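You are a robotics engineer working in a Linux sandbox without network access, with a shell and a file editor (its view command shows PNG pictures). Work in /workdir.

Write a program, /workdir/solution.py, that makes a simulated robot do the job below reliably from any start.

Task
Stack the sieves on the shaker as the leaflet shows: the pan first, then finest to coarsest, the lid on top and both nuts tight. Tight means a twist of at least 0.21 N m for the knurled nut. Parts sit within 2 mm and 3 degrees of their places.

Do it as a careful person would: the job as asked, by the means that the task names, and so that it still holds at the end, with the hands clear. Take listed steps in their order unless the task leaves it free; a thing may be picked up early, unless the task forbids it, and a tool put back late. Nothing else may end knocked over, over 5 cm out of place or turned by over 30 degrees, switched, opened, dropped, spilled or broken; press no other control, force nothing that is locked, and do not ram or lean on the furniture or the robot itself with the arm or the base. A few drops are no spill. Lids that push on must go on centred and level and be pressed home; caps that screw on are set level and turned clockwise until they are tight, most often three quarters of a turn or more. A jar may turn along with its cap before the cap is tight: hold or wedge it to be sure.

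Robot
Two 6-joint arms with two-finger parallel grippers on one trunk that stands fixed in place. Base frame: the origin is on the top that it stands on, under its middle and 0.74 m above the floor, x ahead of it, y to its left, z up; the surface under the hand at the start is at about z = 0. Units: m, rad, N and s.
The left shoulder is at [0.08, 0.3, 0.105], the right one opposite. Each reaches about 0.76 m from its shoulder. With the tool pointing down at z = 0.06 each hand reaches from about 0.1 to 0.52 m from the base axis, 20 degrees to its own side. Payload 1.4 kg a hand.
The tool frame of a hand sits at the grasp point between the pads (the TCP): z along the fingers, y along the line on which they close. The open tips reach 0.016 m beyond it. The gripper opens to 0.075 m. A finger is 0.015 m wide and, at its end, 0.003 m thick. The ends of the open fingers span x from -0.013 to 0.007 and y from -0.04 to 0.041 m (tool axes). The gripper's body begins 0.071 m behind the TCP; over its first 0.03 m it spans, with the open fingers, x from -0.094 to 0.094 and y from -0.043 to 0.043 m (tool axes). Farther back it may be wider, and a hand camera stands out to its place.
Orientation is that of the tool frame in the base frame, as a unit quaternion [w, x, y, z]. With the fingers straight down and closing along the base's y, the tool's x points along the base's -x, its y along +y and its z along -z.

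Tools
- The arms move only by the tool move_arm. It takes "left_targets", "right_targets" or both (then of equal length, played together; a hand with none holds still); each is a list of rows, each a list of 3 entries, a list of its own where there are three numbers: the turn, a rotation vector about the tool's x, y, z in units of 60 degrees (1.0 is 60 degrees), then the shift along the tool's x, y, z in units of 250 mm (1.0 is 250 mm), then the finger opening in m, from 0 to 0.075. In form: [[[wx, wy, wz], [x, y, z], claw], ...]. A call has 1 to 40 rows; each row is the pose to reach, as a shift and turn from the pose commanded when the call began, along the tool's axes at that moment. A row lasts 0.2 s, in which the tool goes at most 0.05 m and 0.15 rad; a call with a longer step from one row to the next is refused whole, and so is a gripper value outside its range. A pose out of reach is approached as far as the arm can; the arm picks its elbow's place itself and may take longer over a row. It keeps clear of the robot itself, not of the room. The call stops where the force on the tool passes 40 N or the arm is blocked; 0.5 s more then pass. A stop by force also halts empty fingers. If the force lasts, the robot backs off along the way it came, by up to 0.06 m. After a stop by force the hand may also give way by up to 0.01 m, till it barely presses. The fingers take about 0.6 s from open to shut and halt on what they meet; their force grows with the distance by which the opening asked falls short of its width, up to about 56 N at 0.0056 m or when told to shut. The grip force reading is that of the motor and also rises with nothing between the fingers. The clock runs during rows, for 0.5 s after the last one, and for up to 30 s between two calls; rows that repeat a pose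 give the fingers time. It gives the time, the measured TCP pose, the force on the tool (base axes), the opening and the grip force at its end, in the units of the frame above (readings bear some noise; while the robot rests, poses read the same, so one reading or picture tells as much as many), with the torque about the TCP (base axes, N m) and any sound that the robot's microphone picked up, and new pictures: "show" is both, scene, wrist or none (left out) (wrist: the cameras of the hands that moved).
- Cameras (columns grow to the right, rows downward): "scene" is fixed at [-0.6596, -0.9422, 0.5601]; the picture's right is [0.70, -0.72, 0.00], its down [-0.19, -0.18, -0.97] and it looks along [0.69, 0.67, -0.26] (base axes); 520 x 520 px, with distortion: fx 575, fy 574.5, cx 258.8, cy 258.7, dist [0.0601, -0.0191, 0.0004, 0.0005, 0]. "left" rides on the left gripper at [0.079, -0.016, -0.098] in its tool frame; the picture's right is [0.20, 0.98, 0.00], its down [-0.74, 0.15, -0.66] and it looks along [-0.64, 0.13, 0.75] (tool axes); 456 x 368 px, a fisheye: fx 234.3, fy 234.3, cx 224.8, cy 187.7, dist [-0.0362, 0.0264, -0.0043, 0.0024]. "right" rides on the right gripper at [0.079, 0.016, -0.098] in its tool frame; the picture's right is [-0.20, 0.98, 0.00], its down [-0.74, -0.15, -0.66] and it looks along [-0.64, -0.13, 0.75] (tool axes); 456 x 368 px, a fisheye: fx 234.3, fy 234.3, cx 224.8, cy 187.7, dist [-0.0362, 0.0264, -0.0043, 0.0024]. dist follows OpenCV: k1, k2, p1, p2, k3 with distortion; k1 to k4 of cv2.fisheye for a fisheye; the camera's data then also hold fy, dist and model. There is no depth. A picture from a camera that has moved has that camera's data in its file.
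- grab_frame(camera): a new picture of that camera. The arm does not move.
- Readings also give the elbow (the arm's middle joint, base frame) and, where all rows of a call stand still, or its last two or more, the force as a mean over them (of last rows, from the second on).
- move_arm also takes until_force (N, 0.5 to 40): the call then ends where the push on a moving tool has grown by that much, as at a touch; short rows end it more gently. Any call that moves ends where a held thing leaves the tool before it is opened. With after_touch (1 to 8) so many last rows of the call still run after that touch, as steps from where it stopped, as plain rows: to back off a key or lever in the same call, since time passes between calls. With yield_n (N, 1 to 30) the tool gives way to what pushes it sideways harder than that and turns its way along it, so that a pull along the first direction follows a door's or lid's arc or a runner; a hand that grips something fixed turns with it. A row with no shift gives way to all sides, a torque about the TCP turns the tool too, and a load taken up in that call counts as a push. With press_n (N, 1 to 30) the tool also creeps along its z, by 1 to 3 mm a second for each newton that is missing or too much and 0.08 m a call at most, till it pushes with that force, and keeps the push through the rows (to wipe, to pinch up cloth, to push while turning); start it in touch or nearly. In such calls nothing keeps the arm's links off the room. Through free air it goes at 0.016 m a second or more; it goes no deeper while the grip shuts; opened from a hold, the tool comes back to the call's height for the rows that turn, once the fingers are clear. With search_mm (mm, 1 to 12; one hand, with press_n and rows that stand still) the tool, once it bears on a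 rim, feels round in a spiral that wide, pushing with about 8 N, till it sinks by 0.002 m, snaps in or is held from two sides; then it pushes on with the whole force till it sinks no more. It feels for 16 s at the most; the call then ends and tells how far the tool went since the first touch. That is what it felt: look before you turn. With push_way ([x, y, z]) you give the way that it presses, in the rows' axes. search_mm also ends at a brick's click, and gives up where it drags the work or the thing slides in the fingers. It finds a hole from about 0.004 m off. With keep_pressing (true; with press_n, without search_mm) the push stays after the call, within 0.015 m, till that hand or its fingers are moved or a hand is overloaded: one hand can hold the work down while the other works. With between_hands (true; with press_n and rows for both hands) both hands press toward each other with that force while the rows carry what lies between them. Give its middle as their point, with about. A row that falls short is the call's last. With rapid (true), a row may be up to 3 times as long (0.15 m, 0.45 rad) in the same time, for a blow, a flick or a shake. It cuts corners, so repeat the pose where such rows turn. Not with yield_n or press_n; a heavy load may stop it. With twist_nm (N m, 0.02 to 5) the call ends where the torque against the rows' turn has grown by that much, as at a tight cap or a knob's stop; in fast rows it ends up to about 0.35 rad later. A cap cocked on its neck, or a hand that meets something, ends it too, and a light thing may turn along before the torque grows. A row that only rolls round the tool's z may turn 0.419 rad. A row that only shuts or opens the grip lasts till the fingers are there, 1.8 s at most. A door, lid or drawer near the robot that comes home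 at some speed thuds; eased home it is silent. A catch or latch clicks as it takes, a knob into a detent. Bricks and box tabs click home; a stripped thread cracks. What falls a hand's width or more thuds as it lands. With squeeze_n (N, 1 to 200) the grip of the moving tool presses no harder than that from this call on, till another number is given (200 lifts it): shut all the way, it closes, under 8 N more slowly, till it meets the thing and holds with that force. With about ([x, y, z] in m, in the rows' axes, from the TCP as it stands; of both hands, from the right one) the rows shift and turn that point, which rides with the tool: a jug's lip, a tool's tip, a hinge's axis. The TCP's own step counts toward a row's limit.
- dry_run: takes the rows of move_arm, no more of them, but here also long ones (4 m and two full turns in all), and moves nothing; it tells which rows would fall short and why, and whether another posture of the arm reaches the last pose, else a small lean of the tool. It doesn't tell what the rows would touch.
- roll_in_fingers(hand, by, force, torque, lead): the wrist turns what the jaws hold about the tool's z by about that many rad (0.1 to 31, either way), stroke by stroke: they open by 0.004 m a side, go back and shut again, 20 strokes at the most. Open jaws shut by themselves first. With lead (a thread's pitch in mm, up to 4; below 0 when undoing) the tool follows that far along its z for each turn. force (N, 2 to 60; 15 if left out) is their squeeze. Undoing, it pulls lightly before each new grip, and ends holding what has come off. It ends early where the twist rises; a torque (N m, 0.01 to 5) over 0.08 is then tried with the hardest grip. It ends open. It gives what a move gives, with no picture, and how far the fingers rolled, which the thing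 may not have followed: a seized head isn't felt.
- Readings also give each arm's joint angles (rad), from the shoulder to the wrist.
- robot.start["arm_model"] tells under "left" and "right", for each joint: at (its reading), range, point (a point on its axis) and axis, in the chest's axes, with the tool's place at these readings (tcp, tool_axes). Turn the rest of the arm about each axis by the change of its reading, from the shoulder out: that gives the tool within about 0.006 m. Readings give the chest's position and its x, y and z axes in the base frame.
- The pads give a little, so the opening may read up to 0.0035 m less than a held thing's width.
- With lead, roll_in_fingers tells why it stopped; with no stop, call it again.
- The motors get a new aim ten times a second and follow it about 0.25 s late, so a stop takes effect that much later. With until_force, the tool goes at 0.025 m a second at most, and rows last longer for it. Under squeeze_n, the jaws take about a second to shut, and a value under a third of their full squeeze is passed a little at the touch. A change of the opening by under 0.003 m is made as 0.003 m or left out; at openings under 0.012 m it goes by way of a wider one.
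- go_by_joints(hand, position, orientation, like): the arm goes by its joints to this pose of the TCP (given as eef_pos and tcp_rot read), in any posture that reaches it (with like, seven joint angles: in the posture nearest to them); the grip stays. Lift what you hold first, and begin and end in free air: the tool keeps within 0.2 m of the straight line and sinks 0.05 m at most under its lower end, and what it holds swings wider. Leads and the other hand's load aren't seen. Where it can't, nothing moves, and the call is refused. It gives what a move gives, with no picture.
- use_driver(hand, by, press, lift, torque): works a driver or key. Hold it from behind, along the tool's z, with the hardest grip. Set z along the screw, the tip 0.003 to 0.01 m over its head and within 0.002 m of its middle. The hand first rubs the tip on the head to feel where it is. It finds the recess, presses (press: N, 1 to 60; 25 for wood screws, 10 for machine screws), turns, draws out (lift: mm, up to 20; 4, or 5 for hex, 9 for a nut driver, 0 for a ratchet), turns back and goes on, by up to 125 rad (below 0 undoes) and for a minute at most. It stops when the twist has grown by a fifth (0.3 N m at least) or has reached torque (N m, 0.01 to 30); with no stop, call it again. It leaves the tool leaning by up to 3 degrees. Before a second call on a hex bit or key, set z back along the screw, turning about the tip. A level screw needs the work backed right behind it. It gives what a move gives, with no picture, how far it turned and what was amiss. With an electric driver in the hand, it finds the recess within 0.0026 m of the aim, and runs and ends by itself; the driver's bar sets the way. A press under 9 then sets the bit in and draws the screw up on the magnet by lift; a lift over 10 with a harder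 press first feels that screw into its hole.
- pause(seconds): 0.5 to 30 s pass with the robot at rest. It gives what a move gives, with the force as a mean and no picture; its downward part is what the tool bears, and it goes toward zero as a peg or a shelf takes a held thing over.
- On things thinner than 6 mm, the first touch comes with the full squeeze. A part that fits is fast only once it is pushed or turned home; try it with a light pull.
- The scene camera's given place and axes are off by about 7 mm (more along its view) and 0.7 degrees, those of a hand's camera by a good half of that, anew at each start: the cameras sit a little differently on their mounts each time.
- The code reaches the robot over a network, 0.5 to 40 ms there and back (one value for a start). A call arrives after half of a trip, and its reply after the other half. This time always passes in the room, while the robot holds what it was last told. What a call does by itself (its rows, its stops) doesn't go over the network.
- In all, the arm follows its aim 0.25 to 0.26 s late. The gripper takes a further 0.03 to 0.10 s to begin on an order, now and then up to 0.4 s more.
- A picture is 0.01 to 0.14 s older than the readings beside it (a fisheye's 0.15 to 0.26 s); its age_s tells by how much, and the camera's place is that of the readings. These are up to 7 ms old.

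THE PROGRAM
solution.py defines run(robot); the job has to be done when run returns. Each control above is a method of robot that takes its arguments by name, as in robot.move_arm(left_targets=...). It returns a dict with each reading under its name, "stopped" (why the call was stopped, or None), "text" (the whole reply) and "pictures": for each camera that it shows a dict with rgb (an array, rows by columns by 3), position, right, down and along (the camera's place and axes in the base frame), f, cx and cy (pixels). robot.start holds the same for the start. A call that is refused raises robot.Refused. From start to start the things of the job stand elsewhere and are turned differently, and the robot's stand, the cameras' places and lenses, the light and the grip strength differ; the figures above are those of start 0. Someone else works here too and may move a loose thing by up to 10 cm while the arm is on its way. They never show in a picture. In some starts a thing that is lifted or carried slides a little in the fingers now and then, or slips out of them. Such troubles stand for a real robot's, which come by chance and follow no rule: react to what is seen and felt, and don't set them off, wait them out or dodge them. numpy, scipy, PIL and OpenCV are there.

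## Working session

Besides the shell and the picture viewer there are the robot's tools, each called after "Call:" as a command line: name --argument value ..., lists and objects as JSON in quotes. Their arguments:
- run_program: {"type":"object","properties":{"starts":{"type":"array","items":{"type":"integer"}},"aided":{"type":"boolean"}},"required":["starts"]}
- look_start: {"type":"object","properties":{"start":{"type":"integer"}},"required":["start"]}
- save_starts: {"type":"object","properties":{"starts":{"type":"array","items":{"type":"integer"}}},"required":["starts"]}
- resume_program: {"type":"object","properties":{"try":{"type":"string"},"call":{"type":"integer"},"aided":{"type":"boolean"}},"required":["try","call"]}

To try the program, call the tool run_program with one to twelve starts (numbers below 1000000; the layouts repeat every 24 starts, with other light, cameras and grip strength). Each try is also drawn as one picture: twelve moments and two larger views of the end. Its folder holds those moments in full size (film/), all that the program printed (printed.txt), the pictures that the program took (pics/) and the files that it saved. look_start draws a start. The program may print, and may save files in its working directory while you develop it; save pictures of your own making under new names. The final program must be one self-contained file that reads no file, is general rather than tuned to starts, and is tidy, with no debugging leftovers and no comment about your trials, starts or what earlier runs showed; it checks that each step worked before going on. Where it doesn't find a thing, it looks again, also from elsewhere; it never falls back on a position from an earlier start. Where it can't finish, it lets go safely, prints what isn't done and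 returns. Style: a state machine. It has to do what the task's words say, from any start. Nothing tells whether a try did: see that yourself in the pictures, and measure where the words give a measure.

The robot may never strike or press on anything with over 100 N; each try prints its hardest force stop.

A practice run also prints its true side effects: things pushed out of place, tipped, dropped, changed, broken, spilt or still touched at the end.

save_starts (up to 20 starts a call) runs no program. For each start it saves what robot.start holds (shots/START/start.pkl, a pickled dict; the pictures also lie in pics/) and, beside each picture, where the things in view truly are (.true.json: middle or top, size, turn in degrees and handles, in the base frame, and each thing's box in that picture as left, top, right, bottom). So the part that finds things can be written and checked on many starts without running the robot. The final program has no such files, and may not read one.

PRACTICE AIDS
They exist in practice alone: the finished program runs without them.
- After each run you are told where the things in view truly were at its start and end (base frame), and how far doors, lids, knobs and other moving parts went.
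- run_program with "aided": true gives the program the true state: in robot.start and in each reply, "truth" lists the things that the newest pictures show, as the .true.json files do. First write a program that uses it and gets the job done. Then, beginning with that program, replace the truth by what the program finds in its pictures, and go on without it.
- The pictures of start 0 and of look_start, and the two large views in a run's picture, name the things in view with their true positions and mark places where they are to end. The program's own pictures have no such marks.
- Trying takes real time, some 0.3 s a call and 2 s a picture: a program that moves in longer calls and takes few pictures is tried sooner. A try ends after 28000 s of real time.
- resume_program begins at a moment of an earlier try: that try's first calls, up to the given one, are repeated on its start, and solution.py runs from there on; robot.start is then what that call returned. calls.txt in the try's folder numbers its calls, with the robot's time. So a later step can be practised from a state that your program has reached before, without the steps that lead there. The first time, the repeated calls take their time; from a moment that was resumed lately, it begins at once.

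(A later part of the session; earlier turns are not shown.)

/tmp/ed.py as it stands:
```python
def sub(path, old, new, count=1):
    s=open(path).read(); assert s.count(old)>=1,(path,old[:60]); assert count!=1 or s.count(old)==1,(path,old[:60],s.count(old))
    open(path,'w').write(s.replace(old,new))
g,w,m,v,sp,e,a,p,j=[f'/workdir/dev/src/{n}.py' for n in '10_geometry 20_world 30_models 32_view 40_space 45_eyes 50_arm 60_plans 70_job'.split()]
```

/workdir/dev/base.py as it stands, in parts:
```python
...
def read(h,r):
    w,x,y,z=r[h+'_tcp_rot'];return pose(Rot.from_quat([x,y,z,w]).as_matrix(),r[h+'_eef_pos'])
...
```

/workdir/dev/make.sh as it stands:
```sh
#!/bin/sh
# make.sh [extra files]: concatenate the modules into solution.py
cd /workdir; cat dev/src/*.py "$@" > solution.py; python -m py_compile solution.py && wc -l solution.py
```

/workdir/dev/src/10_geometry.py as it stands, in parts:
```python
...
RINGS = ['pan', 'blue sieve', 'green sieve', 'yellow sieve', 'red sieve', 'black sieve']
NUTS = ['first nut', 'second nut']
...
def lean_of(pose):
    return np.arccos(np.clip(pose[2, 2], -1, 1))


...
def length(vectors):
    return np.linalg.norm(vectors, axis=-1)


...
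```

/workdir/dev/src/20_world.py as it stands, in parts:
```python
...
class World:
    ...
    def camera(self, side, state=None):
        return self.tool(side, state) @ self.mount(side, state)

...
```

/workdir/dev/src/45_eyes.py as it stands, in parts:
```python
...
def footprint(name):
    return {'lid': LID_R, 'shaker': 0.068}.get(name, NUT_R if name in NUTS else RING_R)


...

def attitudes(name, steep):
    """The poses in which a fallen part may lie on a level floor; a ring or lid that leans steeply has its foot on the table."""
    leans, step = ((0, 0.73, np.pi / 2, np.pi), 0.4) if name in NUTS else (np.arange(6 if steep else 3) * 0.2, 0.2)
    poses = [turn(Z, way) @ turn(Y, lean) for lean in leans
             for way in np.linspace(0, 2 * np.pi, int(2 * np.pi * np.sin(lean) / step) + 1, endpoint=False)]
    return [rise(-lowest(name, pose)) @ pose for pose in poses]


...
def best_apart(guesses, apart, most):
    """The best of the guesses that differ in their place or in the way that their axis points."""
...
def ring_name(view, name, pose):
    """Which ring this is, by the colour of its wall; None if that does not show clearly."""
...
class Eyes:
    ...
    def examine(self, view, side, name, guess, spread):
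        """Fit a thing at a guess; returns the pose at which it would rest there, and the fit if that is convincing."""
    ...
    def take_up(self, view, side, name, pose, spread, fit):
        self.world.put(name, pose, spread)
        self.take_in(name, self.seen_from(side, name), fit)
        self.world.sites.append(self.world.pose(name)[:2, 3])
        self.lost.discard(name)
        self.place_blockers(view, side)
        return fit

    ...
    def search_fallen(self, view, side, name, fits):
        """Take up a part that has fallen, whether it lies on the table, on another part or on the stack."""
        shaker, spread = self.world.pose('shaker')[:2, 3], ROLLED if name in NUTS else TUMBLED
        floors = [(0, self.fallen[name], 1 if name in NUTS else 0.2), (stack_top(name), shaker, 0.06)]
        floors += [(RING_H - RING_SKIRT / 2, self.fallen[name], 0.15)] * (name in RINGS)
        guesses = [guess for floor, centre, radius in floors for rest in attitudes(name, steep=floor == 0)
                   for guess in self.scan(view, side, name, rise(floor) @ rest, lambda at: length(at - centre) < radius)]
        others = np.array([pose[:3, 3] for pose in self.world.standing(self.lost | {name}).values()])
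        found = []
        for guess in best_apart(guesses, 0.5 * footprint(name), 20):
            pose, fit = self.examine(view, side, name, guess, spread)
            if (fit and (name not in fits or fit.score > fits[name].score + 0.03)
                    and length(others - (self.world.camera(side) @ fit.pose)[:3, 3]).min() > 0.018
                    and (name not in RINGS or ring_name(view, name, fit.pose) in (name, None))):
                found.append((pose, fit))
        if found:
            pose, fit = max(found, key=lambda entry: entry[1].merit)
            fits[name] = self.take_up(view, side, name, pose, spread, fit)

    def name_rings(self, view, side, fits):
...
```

```bash
cd /workdir; cat dev/src/30_models.py dev/src/32_view.py
```

```text
# ------------------------------------------------------------------ what the things look like

# A tint says how brightness, red minus green and green minus blue change towards the inside of an edge.
DARK, BRIGHT, ANY = (-1, 0, 0), (1, 0, 0), (1, 1.5, 1.5)
BRASS, GREYER, DARK_GREY = (-0.3, 0.6, 1.2), (-0.3, -1.2, -1.6), (-0.8, -0.8, -1.1)
BAND_TINT = {'blue sieve': (0, -0.33, -0.94), 'green sieve': (0, -0.73, 0.68), 'yellow sieve': (0, 0.24, 0.97),
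             'red sieve': (0, 1, 0), 'black sieve': DARK}
# Radius and height of the circles that show on the rounded edges of the things.
CIRCLES = {
    'bore': [0.0502, 0.0335], 'band top': [0.0519, 0.0328], 'band foot': [0.0519, 0.0089], 'pan top': [0.0518, 0.0332],
    'pan rim': [0.051, 0.0338], 'pan shoulder': [0.0518, 0.0083], 'pan foot': [0.048, 0.0003],
    'disc near': [0.054, 0.0136], 'disc far': [0.0534, 0.0144], 'disc foot': [0.0535, 0.0062],
    'knob top': [0.0117, 0.0384], 'knob foot': [0.0126, 0.0155],
    'bush near': [0.0117, 0.0215], 'bush far': [0.0114, 0.0225], 'bush foot': [0.0115, 0.0069], 'bush bore': [0.0041, 0.022],
    'nut top': [0.0134, 0.015], 'nut foot': [0.0131, 0.0045], 'nut bore': [0.0041, 0.015], 'collar foot': [0.0085, 0.0008],
    'collar bore': [0.0041, 0.0],
    'seat bore': [0.0497, 0.0533], 'seat top': [0.0555, 0.0533], 'seat floor': [0.0497, 0.045],
    'rod top': [0.0029, 0.2491]}
# Outline of a finger in the tool frame, with y counted from its pad.
FINGER_OUTER = np.array([(0.007, 0.0032, 0.0170), (0.007, 0.0080, -0.010), (0.007, 0.0205, -0.040)])
FINGER_INNER = np.array([(0.007, 0.0004, 0.0174), (-0.0057, 0.0, 0.016), (-0.0521, 0.0028, -0.035)])


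def solids(name):
    """Upright cylinders (x, y, radius, bottom, top) that make up a thing, in its own frame."""
    if name in NUTS:
        return [(0, 0, NUT_R, COLLAR_H, NUT_H), (0, 0, COLLAR_R, 0, COLLAR_H)]
    if name == 'lid':
        return ([(0, 0, LID_R, LID_SKIRT, LID_TOP), (0, 0, 0.049, 0, LID_SKIRT), (0, 0, KNOB_R, LID_TOP, KNOB_TOP)]
                + [(x, 0, BUSH_R, LID_SKIRT, BUSH_TOP) for x in (-ROD_Y, ROD_Y)])
    if name == 'shaker':
        return [(0, 0, PLATE_X, 0, PLATE_TOP)] + [(0, y, ROD_R, 0, ROD_TOP) for y in (-ROD_Y, ROD_Y)]
    return [(0, 0, RING_R, RING_SKIRT - 0.002, RING_H), (0, 0, 0.049, 0, RING_SKIRT)]


def lowest(name, pose):
    """The height of a thing's lowest point."""
    return min(carry(pose, [(x, y, bottom), (x, y, top)])[:, 2].min() - radius * np.sin(lean_of(pose))
               for x, y, radius, bottom, top in solids(name))


def edge(points, along, inward, tint):
    """Samples of an edge: the point, the stretch that it stands for, the way to the inside (or 0) and the tint."""
    return np.stack(np.broadcast_arrays(points, along, np.asarray(inward, float), np.asarray(tint, float)), 1)


def line(start, end, inward, tint, count):
    start, end = np.asarray(start, float), np.asarray(end, float)
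    along = (end - start) / count
    return edge(start + (np.arange(count)[:, None] + 0.5) * along, along, inward, tint)


def arc(eye, circle, facing, inward, tint, count, centre=(0, 0)):
    """One of the CIRCLES: its near side (facing 1), far side (-1) or all of it (0); inward is (to the axis, up)."""
    radius, height = CIRCLES[circle]
    angle = (np.arange(count) + 0.5) * 2 * np.pi / count
    out = np.c_[np.cos(angle), np.sin(angle), np.zeros(count)]
    points = np.r_[centre, height] + radius * out
    samples = edge(points, np.cross(UP, out) * radius * 2 * np.pi / count, inward[1] * UP - inward[0] * out, tint)
    return samples[facing * (out * (eye - points)).sum(1) >= abs(facing) * 0.08 * length(eye - points)]


def flanks(eye, centre, radius, bottom, top, tint, count=6):
    """The two outlines of an upright cylinder."""
    to_eye = eye[:2] - centre
    spread = np.arccos(min(radius / length(to_eye), 1))
    lines = []
    for angle in np.arctan2(to_eye[1], to_eye[0]) + np.array([spread, -spread]):
        out = np.array([np.cos(angle), np.sin(angle), 0])
        foot = np.r_[centre, 0] + radius * out
        lines.append(line(foot + bottom * UP, foot + top * UP, -out * (tint != ANY), tint, count))
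    return np.vstack(lines)


def ring_edges(name, eye):
    """From afar the near side of the thin rim is one edge only. The pan's wall mirrors the table."""
    close = length(eye) < 0.23
    if name == 'pan' and not close:
        return [arc(eye, 'bore', 0, (1, 0), GREYER, 96)]
    if name == 'pan':
        return [arc(eye, 'bore', 1, (1, 0), DARK_GREY, 96), arc(eye, 'pan top', 1, (0, 1), BRIGHT, 72),
                arc(eye, 'pan rim', -1, (0, 0), ANY, 96), arc(eye, 'pan shoulder', 1, (0, 0), ANY, 72),
                arc(eye, 'pan foot', 1, (0, 0), ANY, 72), flanks(eye, (0, 0), RING_R, 0.009, 0.032, ANY)]
    bore = arc(eye, 'bore', 0 if close else -1, (1, 0), DARK, 96)
    if name in BAND_TINT:
        tint = BAND_TINT[name]
        return [bore, flanks(eye, (0, 0), RING_R, 0.010, 0.032, tint),
                arc(eye, 'band top', 1, (0, -1), tint, 120), arc(eye, 'band foot', 1, (0, 1), tint, 120)]
    return [bore, flanks(eye, (0, 0), RING_R, 0.009, 0.032, ANY),
            arc(eye, 'band top', 1, (0, 0), ANY, 96), arc(eye, 'band foot', 1, (0, 0), ANY, 96)]


def lid_edges(eye):
    edges = [arc(eye, 'disc near', 1, (0, 1), BRIGHT, 96), arc(eye, 'disc far', -1, (0, 0), ANY, 96),
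             arc(eye, 'disc foot', 1, (0, 0), ANY, 72),
             arc(eye, 'knob top', -1, (1, 0), DARK, 30), arc(eye, 'knob foot', 1, (1, 0), DARK, 30),
             flanks(eye, (0, 0), KNOB_R, LID_TOP + 0.003, KNOB_TOP - 0.003, DARK)]
    for centre in (-ROD_Y, 0), (ROD_Y, 0):
        edges += [arc(eye, 'bush near', 1, (0, 1), BRIGHT, 24, centre), arc(eye, 'bush far', -1, (0, 0), ANY, 24, centre),
                  arc(eye, 'bush foot', 1, (0, 0), ANY, 24, centre), arc(eye, 'bush bore', 0, (1, 0), DARK, 16, centre),
                  flanks(eye, centre, BUSH_R, LID_SKIRT + 0.002, BUSH_TOP - 0.002, ANY)]
    return edges


def nut_edges(eye):
    """Only its outline and its bore show well, from whichever side a nut is seen."""
    circles = [arc(eye, circle, up * np.sign(eye[2] - CIRCLES[circle][1]), (1, up), BRASS, count)
               for circle, up, count in (('nut top', -1, 40), ('nut foot', 1, 40), ('collar foot', 1, 24))]
    outline = np.vstack(circles + [flanks(eye, (0, 0), NUT_R, COLLAR_H + 0.001, NUT_H - 0.001, BRASS, 4),
                                   flanks(eye, (0, 0), COLLAR_R, 0.001, COLLAR_H - 0.001, BRASS, 2)])
    return [outline[unhidden(outline[:, 0], 2 * outline[:, 0] - eye, solids(NUTS[0]))],
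            arc(eye, 'nut bore' if eye[2] > COLLAR_H else 'collar bore', 0, (1, 0), (-0.5, -0.3, -0.6), 16)]


def shaker_edges(eye):
    edges = [arc(eye, 'seat bore', 0, (1, 0), (-2, 0, 0), 72), arc(eye, 'seat top', 1, (1, 0), (2, 0, 0), 72),
             arc(eye, 'seat floor', -1, (1, 0), (2, 0, 0), 72)]
    corners = np.array([(1, -1), (1, 1), (-1, 1), (-1, -1)]) * [PLATE_X, PLATE_Y]
    for start, end in zip(corners, np.roll(corners, -1, 0)):
        out = np.r_[start + end, 0] / length(start + end)
        height = PLATE_FOOT if out[:2] @ (eye[:2] - start) > 0 else PLATE_TOP
        margin = 0.04 * (end - start)
        edges.append(line([*start + margin, height], [*end - margin, height], -out, DARK, 30))
    for y in (-ROD_Y, ROD_Y):
        edges += [flanks(eye, (0, y), ROD_R, 0.06, ROD_TOP - 0.004, ANY, 45),
                  arc(eye, 'rod top', -1 if eye[2] > ROD_TOP else 1, (0, 0), ANY, 10, (0, y))]
    return edges


def finger_edges(gap):
    edges = []
    for sign in (1, -1):
        outer, inner = ((points + [0, gap / 2, 0]) * [1, sign, 1] for points in (FINGER_OUTER, FINGER_INNER))
        edges += [line(outer[0], outer[1], (0, -sign, 0), DARK, 14), line(outer[1], outer[2], (0, -sign, 0), DARK, 20),
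                  line(inner[1], inner[2], (0, sign, 0), DARK, 36), line(inner[0], inner[1], (0, sign, 0), DARK, 6),
                  line(inner[0], outer[0], -UP, DARK, 3)]
    return np.vstack(edges)


def hand_hulls(gap):
    """Convex pieces of the hand that its camera sees, in the tool frame."""
    cuts = [(-0.013, 0.003, 0.016), (-0.025, 0.007, -0.01), (-0.075, 0.026, -0.052), (-0.088, 0.026, -0.068)]
    rings = np.array([[(x, y + gap / 2, z) for x in (back, 0.008) for y in (0, thick)] for back, thick, z in cuts])
    fingers = [np.vstack(rings[k:k + 2]) * [1, sign, 1] for k in range(3) for sign in (1, -1)]
    return fingers + [grid((-0.09, 0.01), np.linspace(-0.05, 0.05, 5), (-0.063, -0.16))]


def unhidden(points, eye, blocks):
    """Which points can be seen from the eye past the cylinders."""
    free = np.ones(len(points), bool)
    sight = eye - points
    for x, y, radius, bottom, top in blocks:
        first, last = np.sort((np.array([[bottom + 0.0006], [top - 0.0006]]) - points[:, 2]) / sight[:, 2], 0).clip(0, 1)
        offset = points[:, :2] - (x, y)
        nearest = np.clip(-(offset * sight[:, :2]).sum(1) / (sight[:, :2] ** 2).sum(1), first, last)
        free &= (last <= first) | (length(offset + nearest[:, None] * sight[:, :2]) > radius - 0.0006)
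    return free


def thing_edges(name, eye):
    """The edges of a thing that show from an eye in its own frame."""
    if name in NUTS:
        edges = nut_edges(eye)
    elif name == 'lid':
        edges = lid_edges(eye)
    elif name == 'shaker':
        edges = shaker_edges(eye)
    else:
        edges = ring_edges(name, eye)
    edges = np.vstack(edges)
    return edges[unhidden(edges[:, 0], eye, solids(name))]


# ------------------------------------------------------------------ fitting edges in a picture

FAINT = 0.025  # relative change of brightness per pixel at which an edge counts half


@dataclass
class Fit:
    pose: np.ndarray  # in the camera frame
    weight: np.ndarray  # its information matrix
    middle: np.ndarray  # of the edges that show
    score: float  # the share of these edges that were found
    extent: float  # their length in pixels
    surprise: float  # squared Mahalanobis distance from the expected pose

    @property
    def merit(self):
        return self.score - 0.004 * self.surprise


class View:
    """One fisheye picture of a hand camera."""

    def __init__(self, picture, gains, blur):
        self.focal = np.array([picture['f'], picture.get('fy', picture['f'])])
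        self.centre = np.array([picture['cx'], picture['cy']])
        self.dist = picture['dist']
        self.rgb = cv2.GaussianBlur(picture['rgb'].astype(np.float32) * np.float32(gains), (0, 0), blur)
        red, green, blue = np.moveaxis(self.rgb, 2, 0)
        self.planes = np.dstack([self.rgb.mean(2), red - green, green - blue])
        self.all_pixels = np.dstack(np.mgrid[:red.shape[0], :red.shape[1]][::-1])
        self.valid = length((self.all_pixels - self.centre) / self.focal) < 1.01
        self.valid[:3] = self.valid[-3:] = self.valid[:, :3] = self.valid[:, -3:] = False
        self.blockers = {}  # name: pose in the camera frame
        self.slopes = {}

    def bend(self, angle):
        square = angle * angle
        k1, k2, k3, k4 = self.dist
        return 1 + square * (k1 + square * (k2 + square * (k3 + square * k4)))

    def pixels(self, points):
        aside = np.hypot(points[..., 0], points[..., 1]) + 1e-9
        angle = np.arctan2(aside, points[..., 2])
        return self.centre + self.focal * points[..., :2] * (angle * self.bend(angle) / aside)[..., None]

    def rays(self, pixels):
        offset = (pixels - self.centre) / self.focal
        angle = bent = length(offset) + 1e-9
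        for _ in range(6):
            angle = bent / self.bend(angle)
        return np.concatenate([offset * (np.sin(angle) / bent)[..., None], np.cos(angle)[..., None]], -1)

    @cached_property
    def all_rays(self):
        return self.rays(self.all_pixels)

    def cells(self, pixels):
        rows, columns = self.valid.shape
        return (np.clip(pixels[..., 1] + 0.5, 0, rows - 1).astype(int), np.clip(pixels[..., 0] + 0.5, 0, columns - 1).astype(int))

    def mask_hand(self, mount, gap):
        mask = np.zeros(self.valid.shape, np.uint8)
        for hull in hand_hulls(gap):
            cv2.fillConvexPoly(mask, cv2.convexHull(self.pixels(carry(inverse(mount), hull)).round().astype(np.int32)), 1)
        self.valid &= cv2.dilate(mask, cv2.getStructuringElement(cv2.MORPH_ELLIPSE, (7, 7))) == 0

    def mask_balls(self, centres, radii):
        mask = np.zeros(self.valid.shape, np.uint8)
        for pixel, centre, radius in zip(self.pixels(centres), centres, radii):
            if centre[2] > 0:
                cv2.circle(mask, tuple(pixel.astype(int).tolist()), int(self.focal[0] * radius / length(centre)), 1, -1)
        self.valid &= mask == 0

    def colours(self, points):
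        """Brightness, and red minus green and green minus blue as shares of it, at points of the camera frame."""
        planes = self.planes[self.cells(self.pixels(points))]
        return np.concatenate([planes[..., :1], planes[..., 1:] / (planes[..., :1] + 1)], -1)

    def colours_on(self, name, pose, points):
        """The colours at those points of a thing's frame that show."""
        points = carry(pose, points)
        return self.colours(points[self.shows(points, name)])

    def shows(self, points, but=None):
        """Which points of the camera frame lie in the picture, hidden by neither the hand nor another thing."""
        free = self.valid[self.cells(self.pixels(points))]
        for name, pose in self.blockers.items():
            if name != but and free.any():
                into = inverse(pose)
                free &= unhidden(carry(into, points), into[:3, 3], solids(name))
        return free

    def project(self, edges, pose):
        """Pixels, normals (towards the inside) and pixel lengths of edge samples at the pose(s)."""
        pixels, ahead, inside = (self.pixels(carry(pose, edges[:, 0] + 0.01 * way))
                                 for way in (0, edges[:, 1], 0.01 * edges[:, 2]))
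        along = (ahead - pixels) * 100
        stretch = length(along) + 1e-9
        normals = along[..., ::-1] * [1, -1] / stretch[..., None]
        normals *= np.where((normals * (inside - pixels)).sum(-1) < 0, -1, 1)[..., None]
        return pixels, normals, stretch

    def motion(self, edges, pose, normals):
        """How far each sample moves along its normal for a step of the pose."""
        points = carry(pose, edges[:, 0])
        moved = self.pixels(points + 1e-6 * np.eye(3)[:, None]) - self.pixels(points)
        by_shift = (moved * normals).sum(-1).T / 1e-6
        return np.c_[by_shift, np.cross(points - pose[:3, 3], by_shift)]

    @staticmethod
    def response(slope, edges):
        tinted = slope * edges[:, 3]
        return np.where(edges[:, 2].any(1), tinted.sum(-1).clip(0), length(tinted))

    def match(self, edges, poses, blur):
        """A quick score of how well the edges fit at each of many poses."""
        if blur not in self.slopes:
            soft = cv2.GaussianBlur(self.planes, (0, 0), blur)
            scale = np.hypot(1, blur) / 8 / (soft[..., :1] + 20)
            self.slopes[blur] = [cv2.Sobel(soft, -1, 1 - k, k) * scale for k in (0, 1)]
        scores = []
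        for batch in np.array_split(poses, len(poses) // 1000 + 1):
            pixels, normals, stretch = self.project(edges, batch)
            cells = self.cells(pixels)
            right, down = (slope[cells] for slope in self.slopes[blur])
            across = self.response(right * normals[..., :1] + down * normals[..., 1:], edges) ** 2
            astray = length((down * normals[..., :1] - right * normals[..., 1:]) * edges[:, 3]) ** 2
            each = np.where(self.valid[cells], across / (across + 6 * astray + FAINT ** 2), 0.25)
            scores.append((each * stretch).sum(1) / (stretch.sum(1) + 1e-9))
        return np.concatenate(scores)

    def offsets(self, edges, pixels, normals, reach):
        """For each sample the way along its normal to the likeliest edge, and the trust in it."""
        half = int(np.ceil(5 * reach)) + 2
        way = np.arange(-half, half + 1)[:, None] * 0.5
        along = normals[:, ::-1] * [1, -1]
        profile = sum(cv2.remap(self.planes, np.float32(pixels + way[..., None] * normals + side * along), None,
                                cv2.INTER_LINEAR, borderMode=cv2.BORDER_REPLICATE) for side in (-1.2, 0, 1.2)) / 3
        strength = self.response((profile[2:] - profile[:-2]) / (profile[..., :1].mean(0) + 20), edges)
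        before, here, after = strength[:-2], strength[1:-1], strength[2:]
        peak = (here > before) & (here >= after)
        place = way[2:-2] + 0.25 * peak * (before - after) / np.minimum(before - 2 * here + after, -1e-9)
        trust = peak * here ** 2 / (here ** 2 + FAINT ** 2) * np.exp(-0.5 * (place / reach) ** 2)
        best = (trust * here ** 0.3).argmax(0), np.arange(len(edges))
        return place[best], trust[best]

    def visible(self, name, pose, edges=None):
        edges = thing_edges(name, inverse(pose)[:3, 3]) if edges is None else edges
        return edges[self.shows(carry(pose, edges[:, 0]), name)]

    def share(self, name, pose):
        """How much of a thing's edges the picture would show."""
        edges = thing_edges(name, inverse(pose)[:3, 3])
        stretch = length(edges[:, 1])
        return stretch @ self.shows(carry(pose, edges[:, 0]), name) / (stretch.sum() + 1e-9)

    def refine(self, name, pose, expected, cov, edges=None):
        stiffness = np.linalg.inv(cov + 1e-9 * np.eye(6))
        for reach in (2.5, 1.8, 1.3, 1.0, 0.8, 0.8):
            seen = self.visible(name, pose, edges)
            if len(seen) < 8:
                return None
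            pixels, normals, stretch = self.project(seen, pose)
            offset, trust = self.offsets(seen, pixels, normals, reach)
            motion = self.motion(seen, pose, normals)
            weighted = motion.T * trust * np.minimum(stretch / 3, 1) / (1.2 * reach) ** 2
            weight, pull = weighted @ motion, weighted @ offset
            alone = nudge(pose, np.linalg.solve(weight + np.diag([400] * 3 + [25] * 3), pull))
            pose = nudge(pose, np.linalg.solve(weight + stiffness, pull - stiffness @ step_between(expected, pose)))
        drift = step_between(expected, pose)
        return Fit(alone, weight, carry(pose, seen[:, 0]).mean(0), trust @ stretch / stretch.sum(), stretch.sum(),
                   drift @ stiffness @ drift)

    def fit(self, name, expected, cov, edges=None):
        """Find a thing near its expected pose in the camera frame; None if too little of it shows."""
        seen = self.visible(name, expected, edges)
        if len(seen) < 8:
            return None
        motion = self.motion(seen, expected, self.project(seen, expected)[1])
        root = np.linalg.cholesky(cov + 1e-9 * np.eye(6))
        _, spread, ways = np.linalg.svd(motion @ root / np.sqrt(len(seen)), full_matrices=False)
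        starts = [expected]
        if spread[0] > 0.7:
            spread = spread[:4].clip(1e-6)
            pitch = 1.5
            while np.prod(2 * np.floor(3 * spread / pitch) + 1) > 4000:
                pitch *= 1.15
            tries = grid(*[np.arange(-int(3 * s / pitch), int(3 * s / pitch) + 1) * pitch / s for s in spread])
            tries = tries[length(tries) < 3.3]
            steps = tries @ ways[:4] @ root.T
            poses = shift(expected[:3, 3] + steps[:, :3])
            poses[:, :3, :3] = Rotation.from_rotvec(steps[:, 3:]).as_matrix() @ expected[:3, :3]
            scores = self.match(seen[::len(seen) // 70 + 1], poses, 1.0 if pitch < 2 else 2.0) - 0.004 * length(tries) ** 2
            for _ in range(3):
                best = scores.argmax()
                if scores[best] > 0.15:
                    starts.append(poses[best])
                scores[length((tries - tries[best]) * spread) < 2.2 * pitch] = -1
        fits = [self.refine(name, start, expected, cov, edges) for start in starts]
        return max((fit for fit in fits if fit), key=lambda fit: fit.merit, default=None)
```

```bash
cd /workdir; cat dev/logger.py dev/mkresume.py dev/replay.py dev/t51*.py dev/t34*.py; ls dev; ls runs | tail -30
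```

```text
# ---- development only
import pickle,copy,time,base64,zlib
np.set_printoptions(precision=4,suppress=True,linewidth=200)
TNAME={'sieve pan':'pan','clamp lid':'lid'};TRUTH=[None];TAG=[''];NOW=[0];JOB=[None];COUNT=[0];CALLS=[0];RESUME=[None]
def dump(f,e):
    with open(f,'ab') as h: pickle.dump(e,h)
def note(*a):
    with open('notes.txt','a') as f: print(f'{NOW[0]:6.1f}',*a,file=f)
class Counting:
    def __init__(s,r): s.r=r;s.start=r.start;s.Refused=r.Refused
    def __getattr__(s,n):
        f=getattr(s.r,n)
        def g(**k):
            CALLS[0]+=1
            try: return f(**k)
            except s.Refused as e: note('REFUSED',n,str(e)[:200]);raise
        return g
_look=Eyes.look
def look(self,side,gap,wanted=(),picture=None):
    truth=self.robot.start.get('truth')
    if picture is None:
        r=self.robot.grab_frame(camera=side);picture=r['pictures'][side];truth=r.get('truth');NOW[0]=r.get('t') or NOW[0]
    W=copy.deepcopy(self.world.__dict__)
    e=dict(side=side,gap=gap,wanted=list(wanted),truth=truth,t=NOW[0],world=W,eyes={k:copy.deepcopy(v) for k,v in self.__dict__.items() if k not in('robot','world')},tag=TAG[0],
           pic={k:(cv2.imencode('.png',v)[1].tobytes() if k=='rgb' else v) for k,v in picture.items()})
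    before=set(self.lost);fits=_look(self,side,gap,wanted,picture);job=JOB[0]
    e['fits']={n:dict(f.__dict__) for n,f in fits.items()};e['after']={n:self.world.pose(n) for n in self.world.known};e['lost']=set(self.lost);e['tool']=self.world.tool(side)
    dump('log.pkl',e);TRUTH[0]=truth;s=''
    if job and job.plan and job.plan.name in self.world.known:
        n=job.plan.name;P=self.world.pose(n);t=true_thing(n,P[:3,3])
        if TAG[0] in('line_up','lower','centre','let_go','inspect'): a,b,c=job.misfit(P);o=P[:2,3]-job.target()[:2,3];s+=f' | off {1000*o[0]:.1f},{1000*o[1]:.1f} aside {1000*a:.1f} up {1000*b:.1f} lean {np.degrees(c):.1f}'
        if n in NUTS and n in job.seated: s+=f' left {[float(round(1000*job.thread_left(m),1)) for m in NUTS if m in job.seated]} lid lean {np.degrees(lean_of(self.world.pose("lid"))):.1f} z {self.world.pose("lid")[2,3]:.4f}'
        if t: s+=f" | true {np.array(t['centre'])} yaw {t['yaw']} tilt {t.get('tilt')}"
    note(f'look{COUNT[0]}',side[0],' '.join(f'{n[:3]}:{f.score:.2f}/{f.surprise:.0f}' for n,f in fits.items()),('LOST '+str(self.lost-before-set(UNNAMED))) if self.lost-before-set(UNNAMED) else '',s);COUNT[0]+=1
    return fits
Eyes.look=look
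def true_thing(name,near):
    c=[t for t in TRUTH[0] or [] if TNAME.get(t['name'],t['name'])==('knurled nut' if name in NUTS else name)]
    return min(c,key=lambda t:length(np.array(t['centre'])-near)) if c else None
_take=Arm.take_in
def take_in(self,reply):
    _take(self,reply);NOW[0]=reply.get('t') or NOW[0];TRUTH[0]=reply.get('truth') or TRUTH[0]
    dump('replies.pkl',dict({k:v for k,v in reply.items() if k!='pictures'},side=self.side,tag=TAG[0],command=self.command,tool=self.tool,call=CALLS[0]))
    if reply.get('stopped'): note('STOPPED',reply['stopped'],stance_of(self.tool))
    for line in reply['text'].split('\n'):
        if 'sound' in line or 'heard' in line or 'microphone' in line: note('SOUND',line)
Arm.take_in=take_in
_swing=Arm.swing
def swing(arm,tools,opening,**k):
    h0=stance_of(arm.tool)[3];e0=step_between(tools[0],arm.tool)[:3]*1000;st=_swing(arm,tools,opening,**k);job=JOB[0];r=arm.reply;n=job.plan.name
    if opening<.03:
        h=stance_of(arm.tool)[3];t=true_thing(n,job.world.pose(n)[:3,3]);lid=true_thing('lid',np.zeros(3))
        note(' stroke',job.strokes[n],f'gap {arm.gap} gf',r[arm.side+'_grasp_force'],f'turned {np.degrees(h0-h):.0f} left {1000*job.thread_left(n):.1f}',e0.round(1),(step_between(tools[-1],arm.tool)[:3]*1000).round(1),r[arm.side+'_ft_torque'],'STOP' if st else '',t and (t['centre'][2],t['yaw']),lid and (lid['centre'],lid['tilt']))
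    return st
Arm.swing=swing
def snapshot(job,state):
    bare=lambda o,*skip:{k:v for k,v in o.__dict__.items() if k not in('robot','world')+skip}
    return dict(call=CALLS[0],t=NOW[0],state=state,job=bare(job,'eyes','arms','arm','plan','wake'),plan=job.plan and job.plan.__dict__,side=job.arm.side,world=job.world.__dict__,eyes=bare(job.eyes),
                arms={s:dict(bare(a),reply={k:v for k,v in a.reply.items() if k not in('pictures','truth','arm_model')}) for s,a in job.arms.items()})
def traced(name):
    f=getattr(Job,name)
    def g(self):
        JOB[0]=self;TAG[0]=name;p=self.plan
        dump('snaps.pkl',snapshot(self,name))
        note('>',name,f'#{CALLS[0]}',*((p.name,p.side,f'tilt {stance_of(p.grasp)[4]:.2f} h {p.heading:.2f}->{p.place_heading:.2f} ease {p.ease:.2f}',p.rod,p.spot) if name in('approach','reach_nut') else ()))
        try: return f(self)
        except Exception as e: note('EXC',repr(e));raise
    g.__name__=name;setattr(Job,name,g)
def run(robot):
    for n in 'wake draw_back survey find choose approach take lift put_aside carry bring_over set_down line_up lower centre let_go inspect next_nut reach_nut run_down tighten leave_nut review recover retreat finish'.split():
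        if hasattr(Job,n): traced(n)
    robot=Counting(robot)
    if RESUME[0] is None: return Job(robot).run()
    S=pickle.loads(zlib.decompress(base64.b64decode(RESUME[0])));CALLS[0]=S['call'];NOW[0]=S['t'];TRUTH[0]=robot.start.get('truth')
    def no_init(self,robot,world): self.robot,self.world=robot,world
    Eyes.__init__=no_init
    start=robot.start
    robot.start=dict(S['arms'][S['side']]['reply'],**start)
    job=Job(robot);job.__dict__.update(S['job']);job.world.__dict__.update(S['world']);job.eyes.__dict__.update(S['eyes'])
    for s,a in job.arms.items(): a.__dict__.update(S['arms'][s])
    job.arm=job.arms[S['side']];job.plan=S['plan'] and Plan(**S['plan']);job.wake=getattr(job,S['state'])
    note('resumed',start.get('t'),S['t'],[(read_joints(robot.start,s)-job.world.joints[s]) for s in SIDES])
    job.run()
# mkresume.py run call [state [state to go on with]] -> dev/resume.py
import pickle,sys,base64,zlib
S=[]
with open(f'/workdir/runs/{sys.argv[1]}/snaps.pkl','rb') as f:
    while True:
        try: S.append(pickle.load(f))
        except EOFError: break
c=[s for s in S if s['call']==int(sys.argv[2]) and (len(sys.argv)<4 or s['state']==sys.argv[3])][0]
print(c['call'],c['t'],c['state'])
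if len(sys.argv)>4: c['state']=sys.argv[4]
open('/workdir/dev/resume.py','w').write('RESUME[0]=%r\n'%base64.b64encode(zlib.compress(pickle.dumps(c))))
exec(open('/workdir/dev/lib.py').read())
import copy
def entries(path):
    out=[]
    with open(path,'rb') as f:
        while True:
            try: out.append(pickle.load(f))
            except EOFError: return out
def picture(e):
    p=dict(e['pic']);p['rgb']=cv2.imdecode(np.frombuffer(p['rgb'],np.uint8),1);return p
def restore(e):
    w=World.__new__(World);w.__dict__.update(copy.deepcopy(e['world']))
    y=Eyes.__new__(Eyes);y.__dict__.update(copy.deepcopy(e['eyes']));y.world=w;y.robot=None
    if not hasattr(y,'levels'): y.levels={s:(y.gains[s],levelling_blur(picture(e))) for s in SIDES}
    return w,y
def view_of(e,w,y):
    side=e['side'];v=View(picture(e),*y.levels[side]);v.mask_hand(w.mount(side),e['gap'])
    balls=arm_balls(other(side),w.joints[other(side)]);v.mask_balls(carry(inverse(w.camera(side)),balls[:,:3]),balls[:,3]);y.place_blockers(v,side);return v
def upgrade(w):
    if not hasattr(w,'attitude'):
        w.attitude={n:np.eye(4) for n in PARTS+UNNAMED+['shaker']}
    return w
_restore=restore
def restore(e):
    w,y=_restore(e);upgrade(w)
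    if not hasattr(y,'fallen'): y.fallen={}
    return w,y
# nut search on all logged looks: hits, misses, ghosts
exec(open('/workdir/dev/replay.py').read())
part=int(sys.argv[1]);tot=dict(n=0,hit=0,ghost=0,wrong=0,looks=0);ims=[];mode=sys.argv[2]
for d in sorted(glob.glob('/workdir/runs/025_*'))[part::2]:
    E=entries(d+'/log.pkl')
    for k,e in enumerate(E):
        if any(n in e['world']['holder'] or n in e['eyes']['fixed'] for n in NUTS) or k<4 or (e['tag'] in('line_up','lower','centre') and k%4): continue
        if mode=='fallen' and k%3: continue
        w,y=restore(e);true=[x['after'][n] for x in E[4:k+12] for n in NUTS if n in x['after'] and n not in x['lost']]
        for n in NUTS: y.lost.add(n);y.fallen.update({n:np.zeros(2)} if mode=='fallen' else {})
        y.lost-=set(RINGS)&set(e['after'])&w.known
        v=view_of(e,w,y);f={};tot['looks']+=1
        if mode=='fallen': [y.search_fallen(v,e['side'],n,f) for n in NUTS]
        else: y.search(v,e['side'],NUTS[0],f)
        for n in NUTS:
            if n in e['fits'] and e['fits'][n]['score']>.7 and length(e['fits'][n]['pose'][:3,3])<.35:
                tot['n']+=1;hit=any(length(w.pose(m)[:2,3]-e['after'][n][:2,3])<.015 for m in f);tot['hit']+=hit
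                if not hit: print('miss',d[-2:],k,e['tag'],round(e['fits'][n]['score'],2),round(length(e['fits'][n]['pose'][:3,3]),2))
        for m in f:
            ghost=min([length(w.pose(m)[:2,3]-P[:2,3]) for P in true]+[1])>.025;wrong=lean_of(w.pose(m))>.3
            if ghost or wrong:
                tot['ghost' if ghost else 'wrong']+=1;print('GHOST' if ghost else 'wrong',d[-2:],k,w.pose(m)[:3,3],round(f[m].score,2),round(lean_of(w.pose(m)),2),round(length(f[m].middle),2))
                c=v.pixels(f[m].middle).astype(int);x0,y0=np.clip(c-35,0,[456-70,368-70]);ims.append(overlay(v,[(m,f[m].pose,None)],3,(x0,y0,x0+70,y0+70),f'{d[-2:]} {k}'))
print(tot)
if ims: tile(ims[:32],8,f'/workdir/view/{"ab"[part]}.png')
exec(open('/workdir/dev/lib.py').read())
SH={0:(.368,.010),1:(.36,.105),2:(.320,.112),3:(.37,.207),4:(.374,.209),5:(.37,.01),6:(.369,-.184),7:(.374,.105),8:(.365,.062),9:(.37,.01),10:(.37,-.04),11:(.373,.11),12:(.374,.212),13:(.378,.109),14:(.36,.01),15:(.372,.31),16:(.369,-.091),17:(.37,.209),18:(.36,.01),19:(.37,.06),20:(.361,.103),21:(.38,-.09),22:(.355,.11),23:(.37,.01)}
def layout(st):
    T={};nuts=[]
    for f in glob.glob(f'/workdir/shots/{st}/pics/*.true.json'):
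        tr=json.load(open(f));tr=tr if isinstance(tr,list) else tr.get('things',tr)
        for n,P in truth_poses(tr).items():
            if n in NUTS:
                if all(length(P[:2,3]-Q[:2,3])>.01 for Q in nuts): nuts.append(P)
            else: T[n]=P
    T.update(zip(NUTS,nuts));return T
def mkworld(st):
    w=World({s:np.zeros(6) for s in SIDES})
    for s in SIDES: w.joints[s]=backward(s,stance_pose(vantage(s,sight(s,.2,.8 if SH[st][1]>-.1 or s=='right' else .2))))
    for n,P in layout(st).items(): w.put(n,P,[0]*6);w.sites.append(P[:2,3])
    w.put('shaker',shift([*SH[st],0]),[0]*6);return w
if __name__=='__main__':
  for st in map(int,sys.argv[1:]):
    w=mkworld(st);rods=[1,-1];out=f'{st}:';t=time.time()
    for n in PARTS:
        if n not in w.known: continue
        for k in range(3):
            p=Planner(w,n,w.joints).best(rods if n in NUTS else (0,))
            if p is None: out+=f' {n[:3]}:NONE';break
            out+=f' {n[:3]}:{p.side[0].upper()}{stance_of(p.grasp)[4]:.1f}/{p.ease:.1f}'+('' if p.spot is None else f'>{p.spot.round(2)}')
            if p.spot is None: break
            w.put(n,shift([*p.spot,0])@turn(Z,yaw_of(w.pose(n))+p.place_heading-p.heading),[0]*6)
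        rod=p.rod if p else (rods[0] if n in NUTS else 0)
        w.put(n,w.pose('shaker')@seat_in_shaker(n,rod),[0]*6)
        if rod: rods.remove(rod)
    print(out,f'{time.time()-t:.0f}s',flush=True)
ba.py
base.py
cams.pkl
cols.pkl
crops.py
eng0.py
eng1.py
kin0.py
lib.py
logger.py
make.sh
mkresume.py
mont.py
obs.pkl
replay.py
resume.py
rig.py
rig2.py
ringcases.pkl
sag.pkl
sh.pkl
sh2.pkl
sh3.pkl
show.py
show2.py
src
src_025
sweep.pkl
t1.py
t10.py
t11.py
t12.py
t13.py
t14.py
t15.py
t16.py
t17.py
t18.py
t19.py
t2.py
t20.py
t21.py
t22.py
t23.py
t24.py
t25.py
t26.py
t27.py
t28.py
t29.py
t3.py
t30.py
t31.py
t32.py
t33.py
t34.py
t35.py
t36.py
t37.py
t38.py
t39.py
t4.py
t40.py
t41.py
t42.py
t43.py
t44.py
t45.py
t46.py
t47.py
t48.py
t49.py
t5.py
t50.py
t51.py
t52.py
t6.py
t7.py
t8.py
t9.py
table.py
w.py
x14.py
x17.py
x20.py
x21.py
x22.py
x23.py
zoom.py
018_start5
018_start6
018_start8
019_start0
019_start1
019_start15
019_start16
020_start0
021_start0
021_start1
021_start12
021_start15
021_start16
021_start21
022_start0
023_start0
024_start15
024_start4
025_start26
025_start27
025_start29
025_start30
025_start31
025_start32
025_start33
025_start34
025_start35
025_start37
025_start38
025_start41
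```

```bash
cd /workdir; cat > /tmp/e1.py <<'EOF'
exec(open('/tmp/ed.py').read())
# ---- eyes: prefer upright, limit the range of overturned fits
sub(e,'''        found = []
        for guess in best_apart(guesses, 0.5 * footprint(name), 20):
            pose, fit = self.examine(view, side, name, guess, spread)
            if (fit and (name not in fits or fit.score > fits[name].score + 0.03)
                    and length(others - (self.world.camera(side) @ fit.pose)[:3, 3]).min() > 0.018
                    and (name not in RINGS or ring_name(view, name, fit.pose) in (name, None))):
                found.append((pose, fit))
        if found:
            pose, fit = max(found, key=lambda entry: entry[1].merit)
            fits[name] = self.take_up(view, side, name, pose, spread, fit)
''','''        best, found = fits[name].score + 0.03 if name in fits else 0.55, None
        for guess in best_apart(guesses, 0.5 * footprint(name), 20):
            pose, fit = self.examine(view, side, name, guess, spread)
            # From afar a nut fits in many ways, so the usual one is preferred.
            merit = fit.merit - 1.5 * length(fit.middle) ** 2 * is_overturned(name, pose) if fit else 0
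            if (merit > best and length(others - (self.world.camera(side) @ fit.pose)[:3, 3]).min() > 0.018
                    and (name not in RINGS or ring_name(view, name, fit.pose) in (name, None))):
                best, found = merit, (pose, spread, fit)
        if found:
            fits[name] = self.take_up(view, side, name, *found)
''')
sub(e,'''def attitudes(name, steep):''','''def is_overturned(name, pose):
    return name in NUTS and lean_of(pose) > 0.4


def attitudes(name, steep):''')
EOF
python /tmp/e1.py; ./dev/make.sh; cat dev/lib.py | head -60; export OMP_NUM_THREADS=1 OPENBLAS_NUM_THREADS=1; (timeout 560 python dev/t51.py 0 fallen > /tmp/a.txt 2>&1 &  timeout 560 python dev/t51.py 1 fallen > /tmp/b.txt 2>&1; wait); cat /tmp/a.txt /tmp/b.txt
```

```text
2069 solution.py
import glob,pickle,json,time,sys,os
exec(compile(''.join(open(f).read() for f in sorted(glob.glob('/workdir/dev/src/*.py'))),'src','exec'))
np.set_printoptions(precision=4,suppress=True,linewidth=200)
def loadpic(path):
    p=json.load(open(path[:-4]+'.json'));p['rgb']=cv2.imread(path)[...,::-1].copy();return p
def overlay(v,items,sc=3,box=None,text=''):
    im=cv2.resize(np.clip(v.rgb,0,255).astype(np.uint8)[...,::-1],None,fx=sc,fy=sc,interpolation=cv2.INTER_CUBIC)
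    for name,pose,edges in items:
        e=v.visible(name,pose,edges)
        if len(e)<2: continue
        px,n,st=v.project(e,pose);o,t=v.offsets(e,px,n,.8)
        for p,k in zip(px,t): cv2.circle(im,tuple(np.round(((p+.5)*sc-.5)*16).astype(int)),12,(0,255,0) if k>.45 else (0,0,255),-1,cv2.LINE_AA,4)
    if box: im=im[box[1]*sc:box[3]*sc,box[0]*sc:box[2]*sc].copy()
    cv2.putText(im,text,(5,15),0,.5,(255,0,255),1);return im
def tile(ims,cols,out='/workdir/view/a.png'):
    h=max(i.shape[0] for i in ims);w=max(i.shape[1] for i in ims);M=np.zeros((h*((len(ims)+cols-1)//cols),w*cols,3),np.uint8)
    for k,i in enumerate(ims): M[k//cols*h:k//cols*h+i.shape[0],k%cols*w:k%cols*w+i.shape[1]]=i
    cv2.imwrite(out,M)
def getp(k): return globals()[k] if isinstance(k,str) else (CIRCLES.get(k[0]) or globals()[k[0]])[k[1]]
def setp(k,v):
    if isinstance(k,str): globals()[k]=v
    else: (CIRCLES.get(k[0]) or globals()[k[0]])[k[1]]=v
def tune(obs,free,reaches=(2.5,1.8,1.3,1,.8,.8),sd=.003,nominal=None):
    """obs: list of [view, [(name, T_world, edgefn or None)], camera pose inverse (world in cam), prior sd(6)] ; free: constants"""
    p0=np.array([getp(k) for k in free]);T0=nominal or [o[2].copy() for o in obs];n=len(free)
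    for reach in reaches:
        H=np.eye(n)/sd**2;g=-(np.array([getp(k) for k in free])-p0)/sd**2;back=[];sc=[]
        for o,t0 in zip(obs,T0):
            v,items,T,ps=o;Hh=np.zeros((n+6,n+6));gg=np.zeros(n+6);tw=ts=1e-9
            for name,P,fn in items:
                pose=T@P;eye=inverse(pose)[:3,3];f=(lambda:thing_edges(name,eye)) if fn is None else fn
                e=f();m=v.shows(carry(pose,e[:,0]),name);e0=e[m]
                if len(e0)<5: continue
                px,nr,st=v.project(e0,pose);off,tr=v.offsets(e0,px,nr,reach);J=[]
                for k in free:
                    x=getp(k);setp(k,x+1e-7);e1=f();setp(k,x)
                    J.append(((v.pixels(carry(pose,e1[m][:,0]))-px)*nr).sum(1)/1e-7 if len(e1)==len(e) else 0*off)
                M=v.motion(e0,pose,nr);M[:,3:]+=np.cross(pose[:3,3]-T[:3,3],M[:,:3]);J=np.c_[np.array(J).T.reshape(len(off),n),M];W=J.T*tr*np.minimum(st/3,1)/(1.2*reach)**2
                Hh+=W@J;gg+=W@off;tw+=tr@st;ts+=st.sum()
            S=np.linalg.inv(ps) if np.ndim(ps)==2 else np.diag(1/np.square(ps));Hh[n:,n:]+=S;gg[n:]-=S@step_between(t0,T);A=np.linalg.inv(Hh[n:,n:]);B=Hh[:n,n:]
            H+=Hh[:n,:n]-B@A@B.T;g+=gg[:n]-B@A@gg[n:];back.append((A,B,gg[n:]));sc.append(tw/ts)
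        d=np.linalg.solve(H,g) if n else g
        for k,x in zip(free,d): setp(k,getp(k)+x)
        for o,(A,B,gg) in zip(obs,back): o[2]=nudge(o[2],A@(gg-B.T@d))
    e=np.sqrt(np.diag(np.linalg.inv(H))) if n else []
    print(' '.join(f"{k if isinstance(k,str) else k[0]+str(k[1])}={getp(k)*1000:.2f}({s*1000:.2f})" for k,s in zip(free,e)),'score %.2f..%.2f..%.2f'%(min(sc),np.median(sc),max(sc)))
    return sc
def world0(side,q):
    w=World({s:np.array(q) for s in SIDES})
    w.mean[w.slot['left','zero']]=np.radians([0,-.48,.75,-3,-.68,2.45]);w.mean[w.slot['right','zero']]=np.radians([.6,-.3,.5,-2,.4,1.2])
    w.mean[w.slot['left','base']]=[-.011,.0038,0];w.mean[w.slot['right','base']]=[-.005,0,0]
    w.mean[w.slot['left','mount']]=np.array([-2.6,0,-.2,-5,2.5,1.8])/1000;w.mean[w.slot['right','mount']]=np.array([1.7,-2.9,3.1,1,2.5,-6.4])/1000
    return w
TNAME={'sieve pan':'pan','clamp lid':'lid'}
def truth_poses(truth):
    out={};nuts=list(NUTS)
    for t in truth:
        n=TNAME.get(t['name'],t['name'])
        if n=='knurled nut': n=nuts.pop(0)
        if n not in PARTS: continue
wrong 31 12 [0.233  0.1348 0.015 ] 0.6 3.11 0.16
miss 31 21 carry 0.92 0.18
wrong 31 21 [ 0.2578 -0.0373  0.015 ] 0.7 3.14 0.29
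wrong 31 24 [ 0.2556 -0.0297  0.015 ] 0.7 3.14 0.27
wrong 31 27 [ 0.2548 -0.0311  0.015 ] 0.71 3.14 0.28
miss 31 30 take 0.73 0.21
wrong 31 60 [ 0.2548 -0.0092  0.0135] 0.72 1.57 0.3
wrong 33 15 [0.1168 0.2102 0.015 ] 0.77 3.11 0.24
wrong 35 24 [0.2416 0.083  0.015 ] 0.67 3.13 0.19
miss 35 33 carry 0.94 0.22
wrong 35 87 [0.2445 0.0898 0.0151] 0.65 3.14 0.16
miss 38 12 line_up 0.87 0.25
{'n': 26, 'hit': 22, 'ghost': 0, 'wrong': 8, 'looks': 111}
miss 27 12 line_up 0.88 0.2
miss 27 15 inspect 0.88 0.22
miss 27 45 carry 0.88 0.34
wrong 30 87 [ 0.4287 -0.3545  0.0151] 0.66 3.13 0.17
GHOST 32 18 [0.4397 0.4309 0.0135] 0.76 1.57 0.38
wrong 32 21 [0.1738 0.0195 0.0135] 0.61 1.59 0.2
wrong 34 36 [0.1916 0.1368 0.015 ] 0.74 3.14 0.34
miss 41 42 carry 0.93 0.21
wrong 41 42 [0.2663 0.2969 0.015 ] 0.71 3.13 0.23
{'n': 32, 'hit': 28, 'ghost': 1, 'wrong': 4, 'looks': 114}
```

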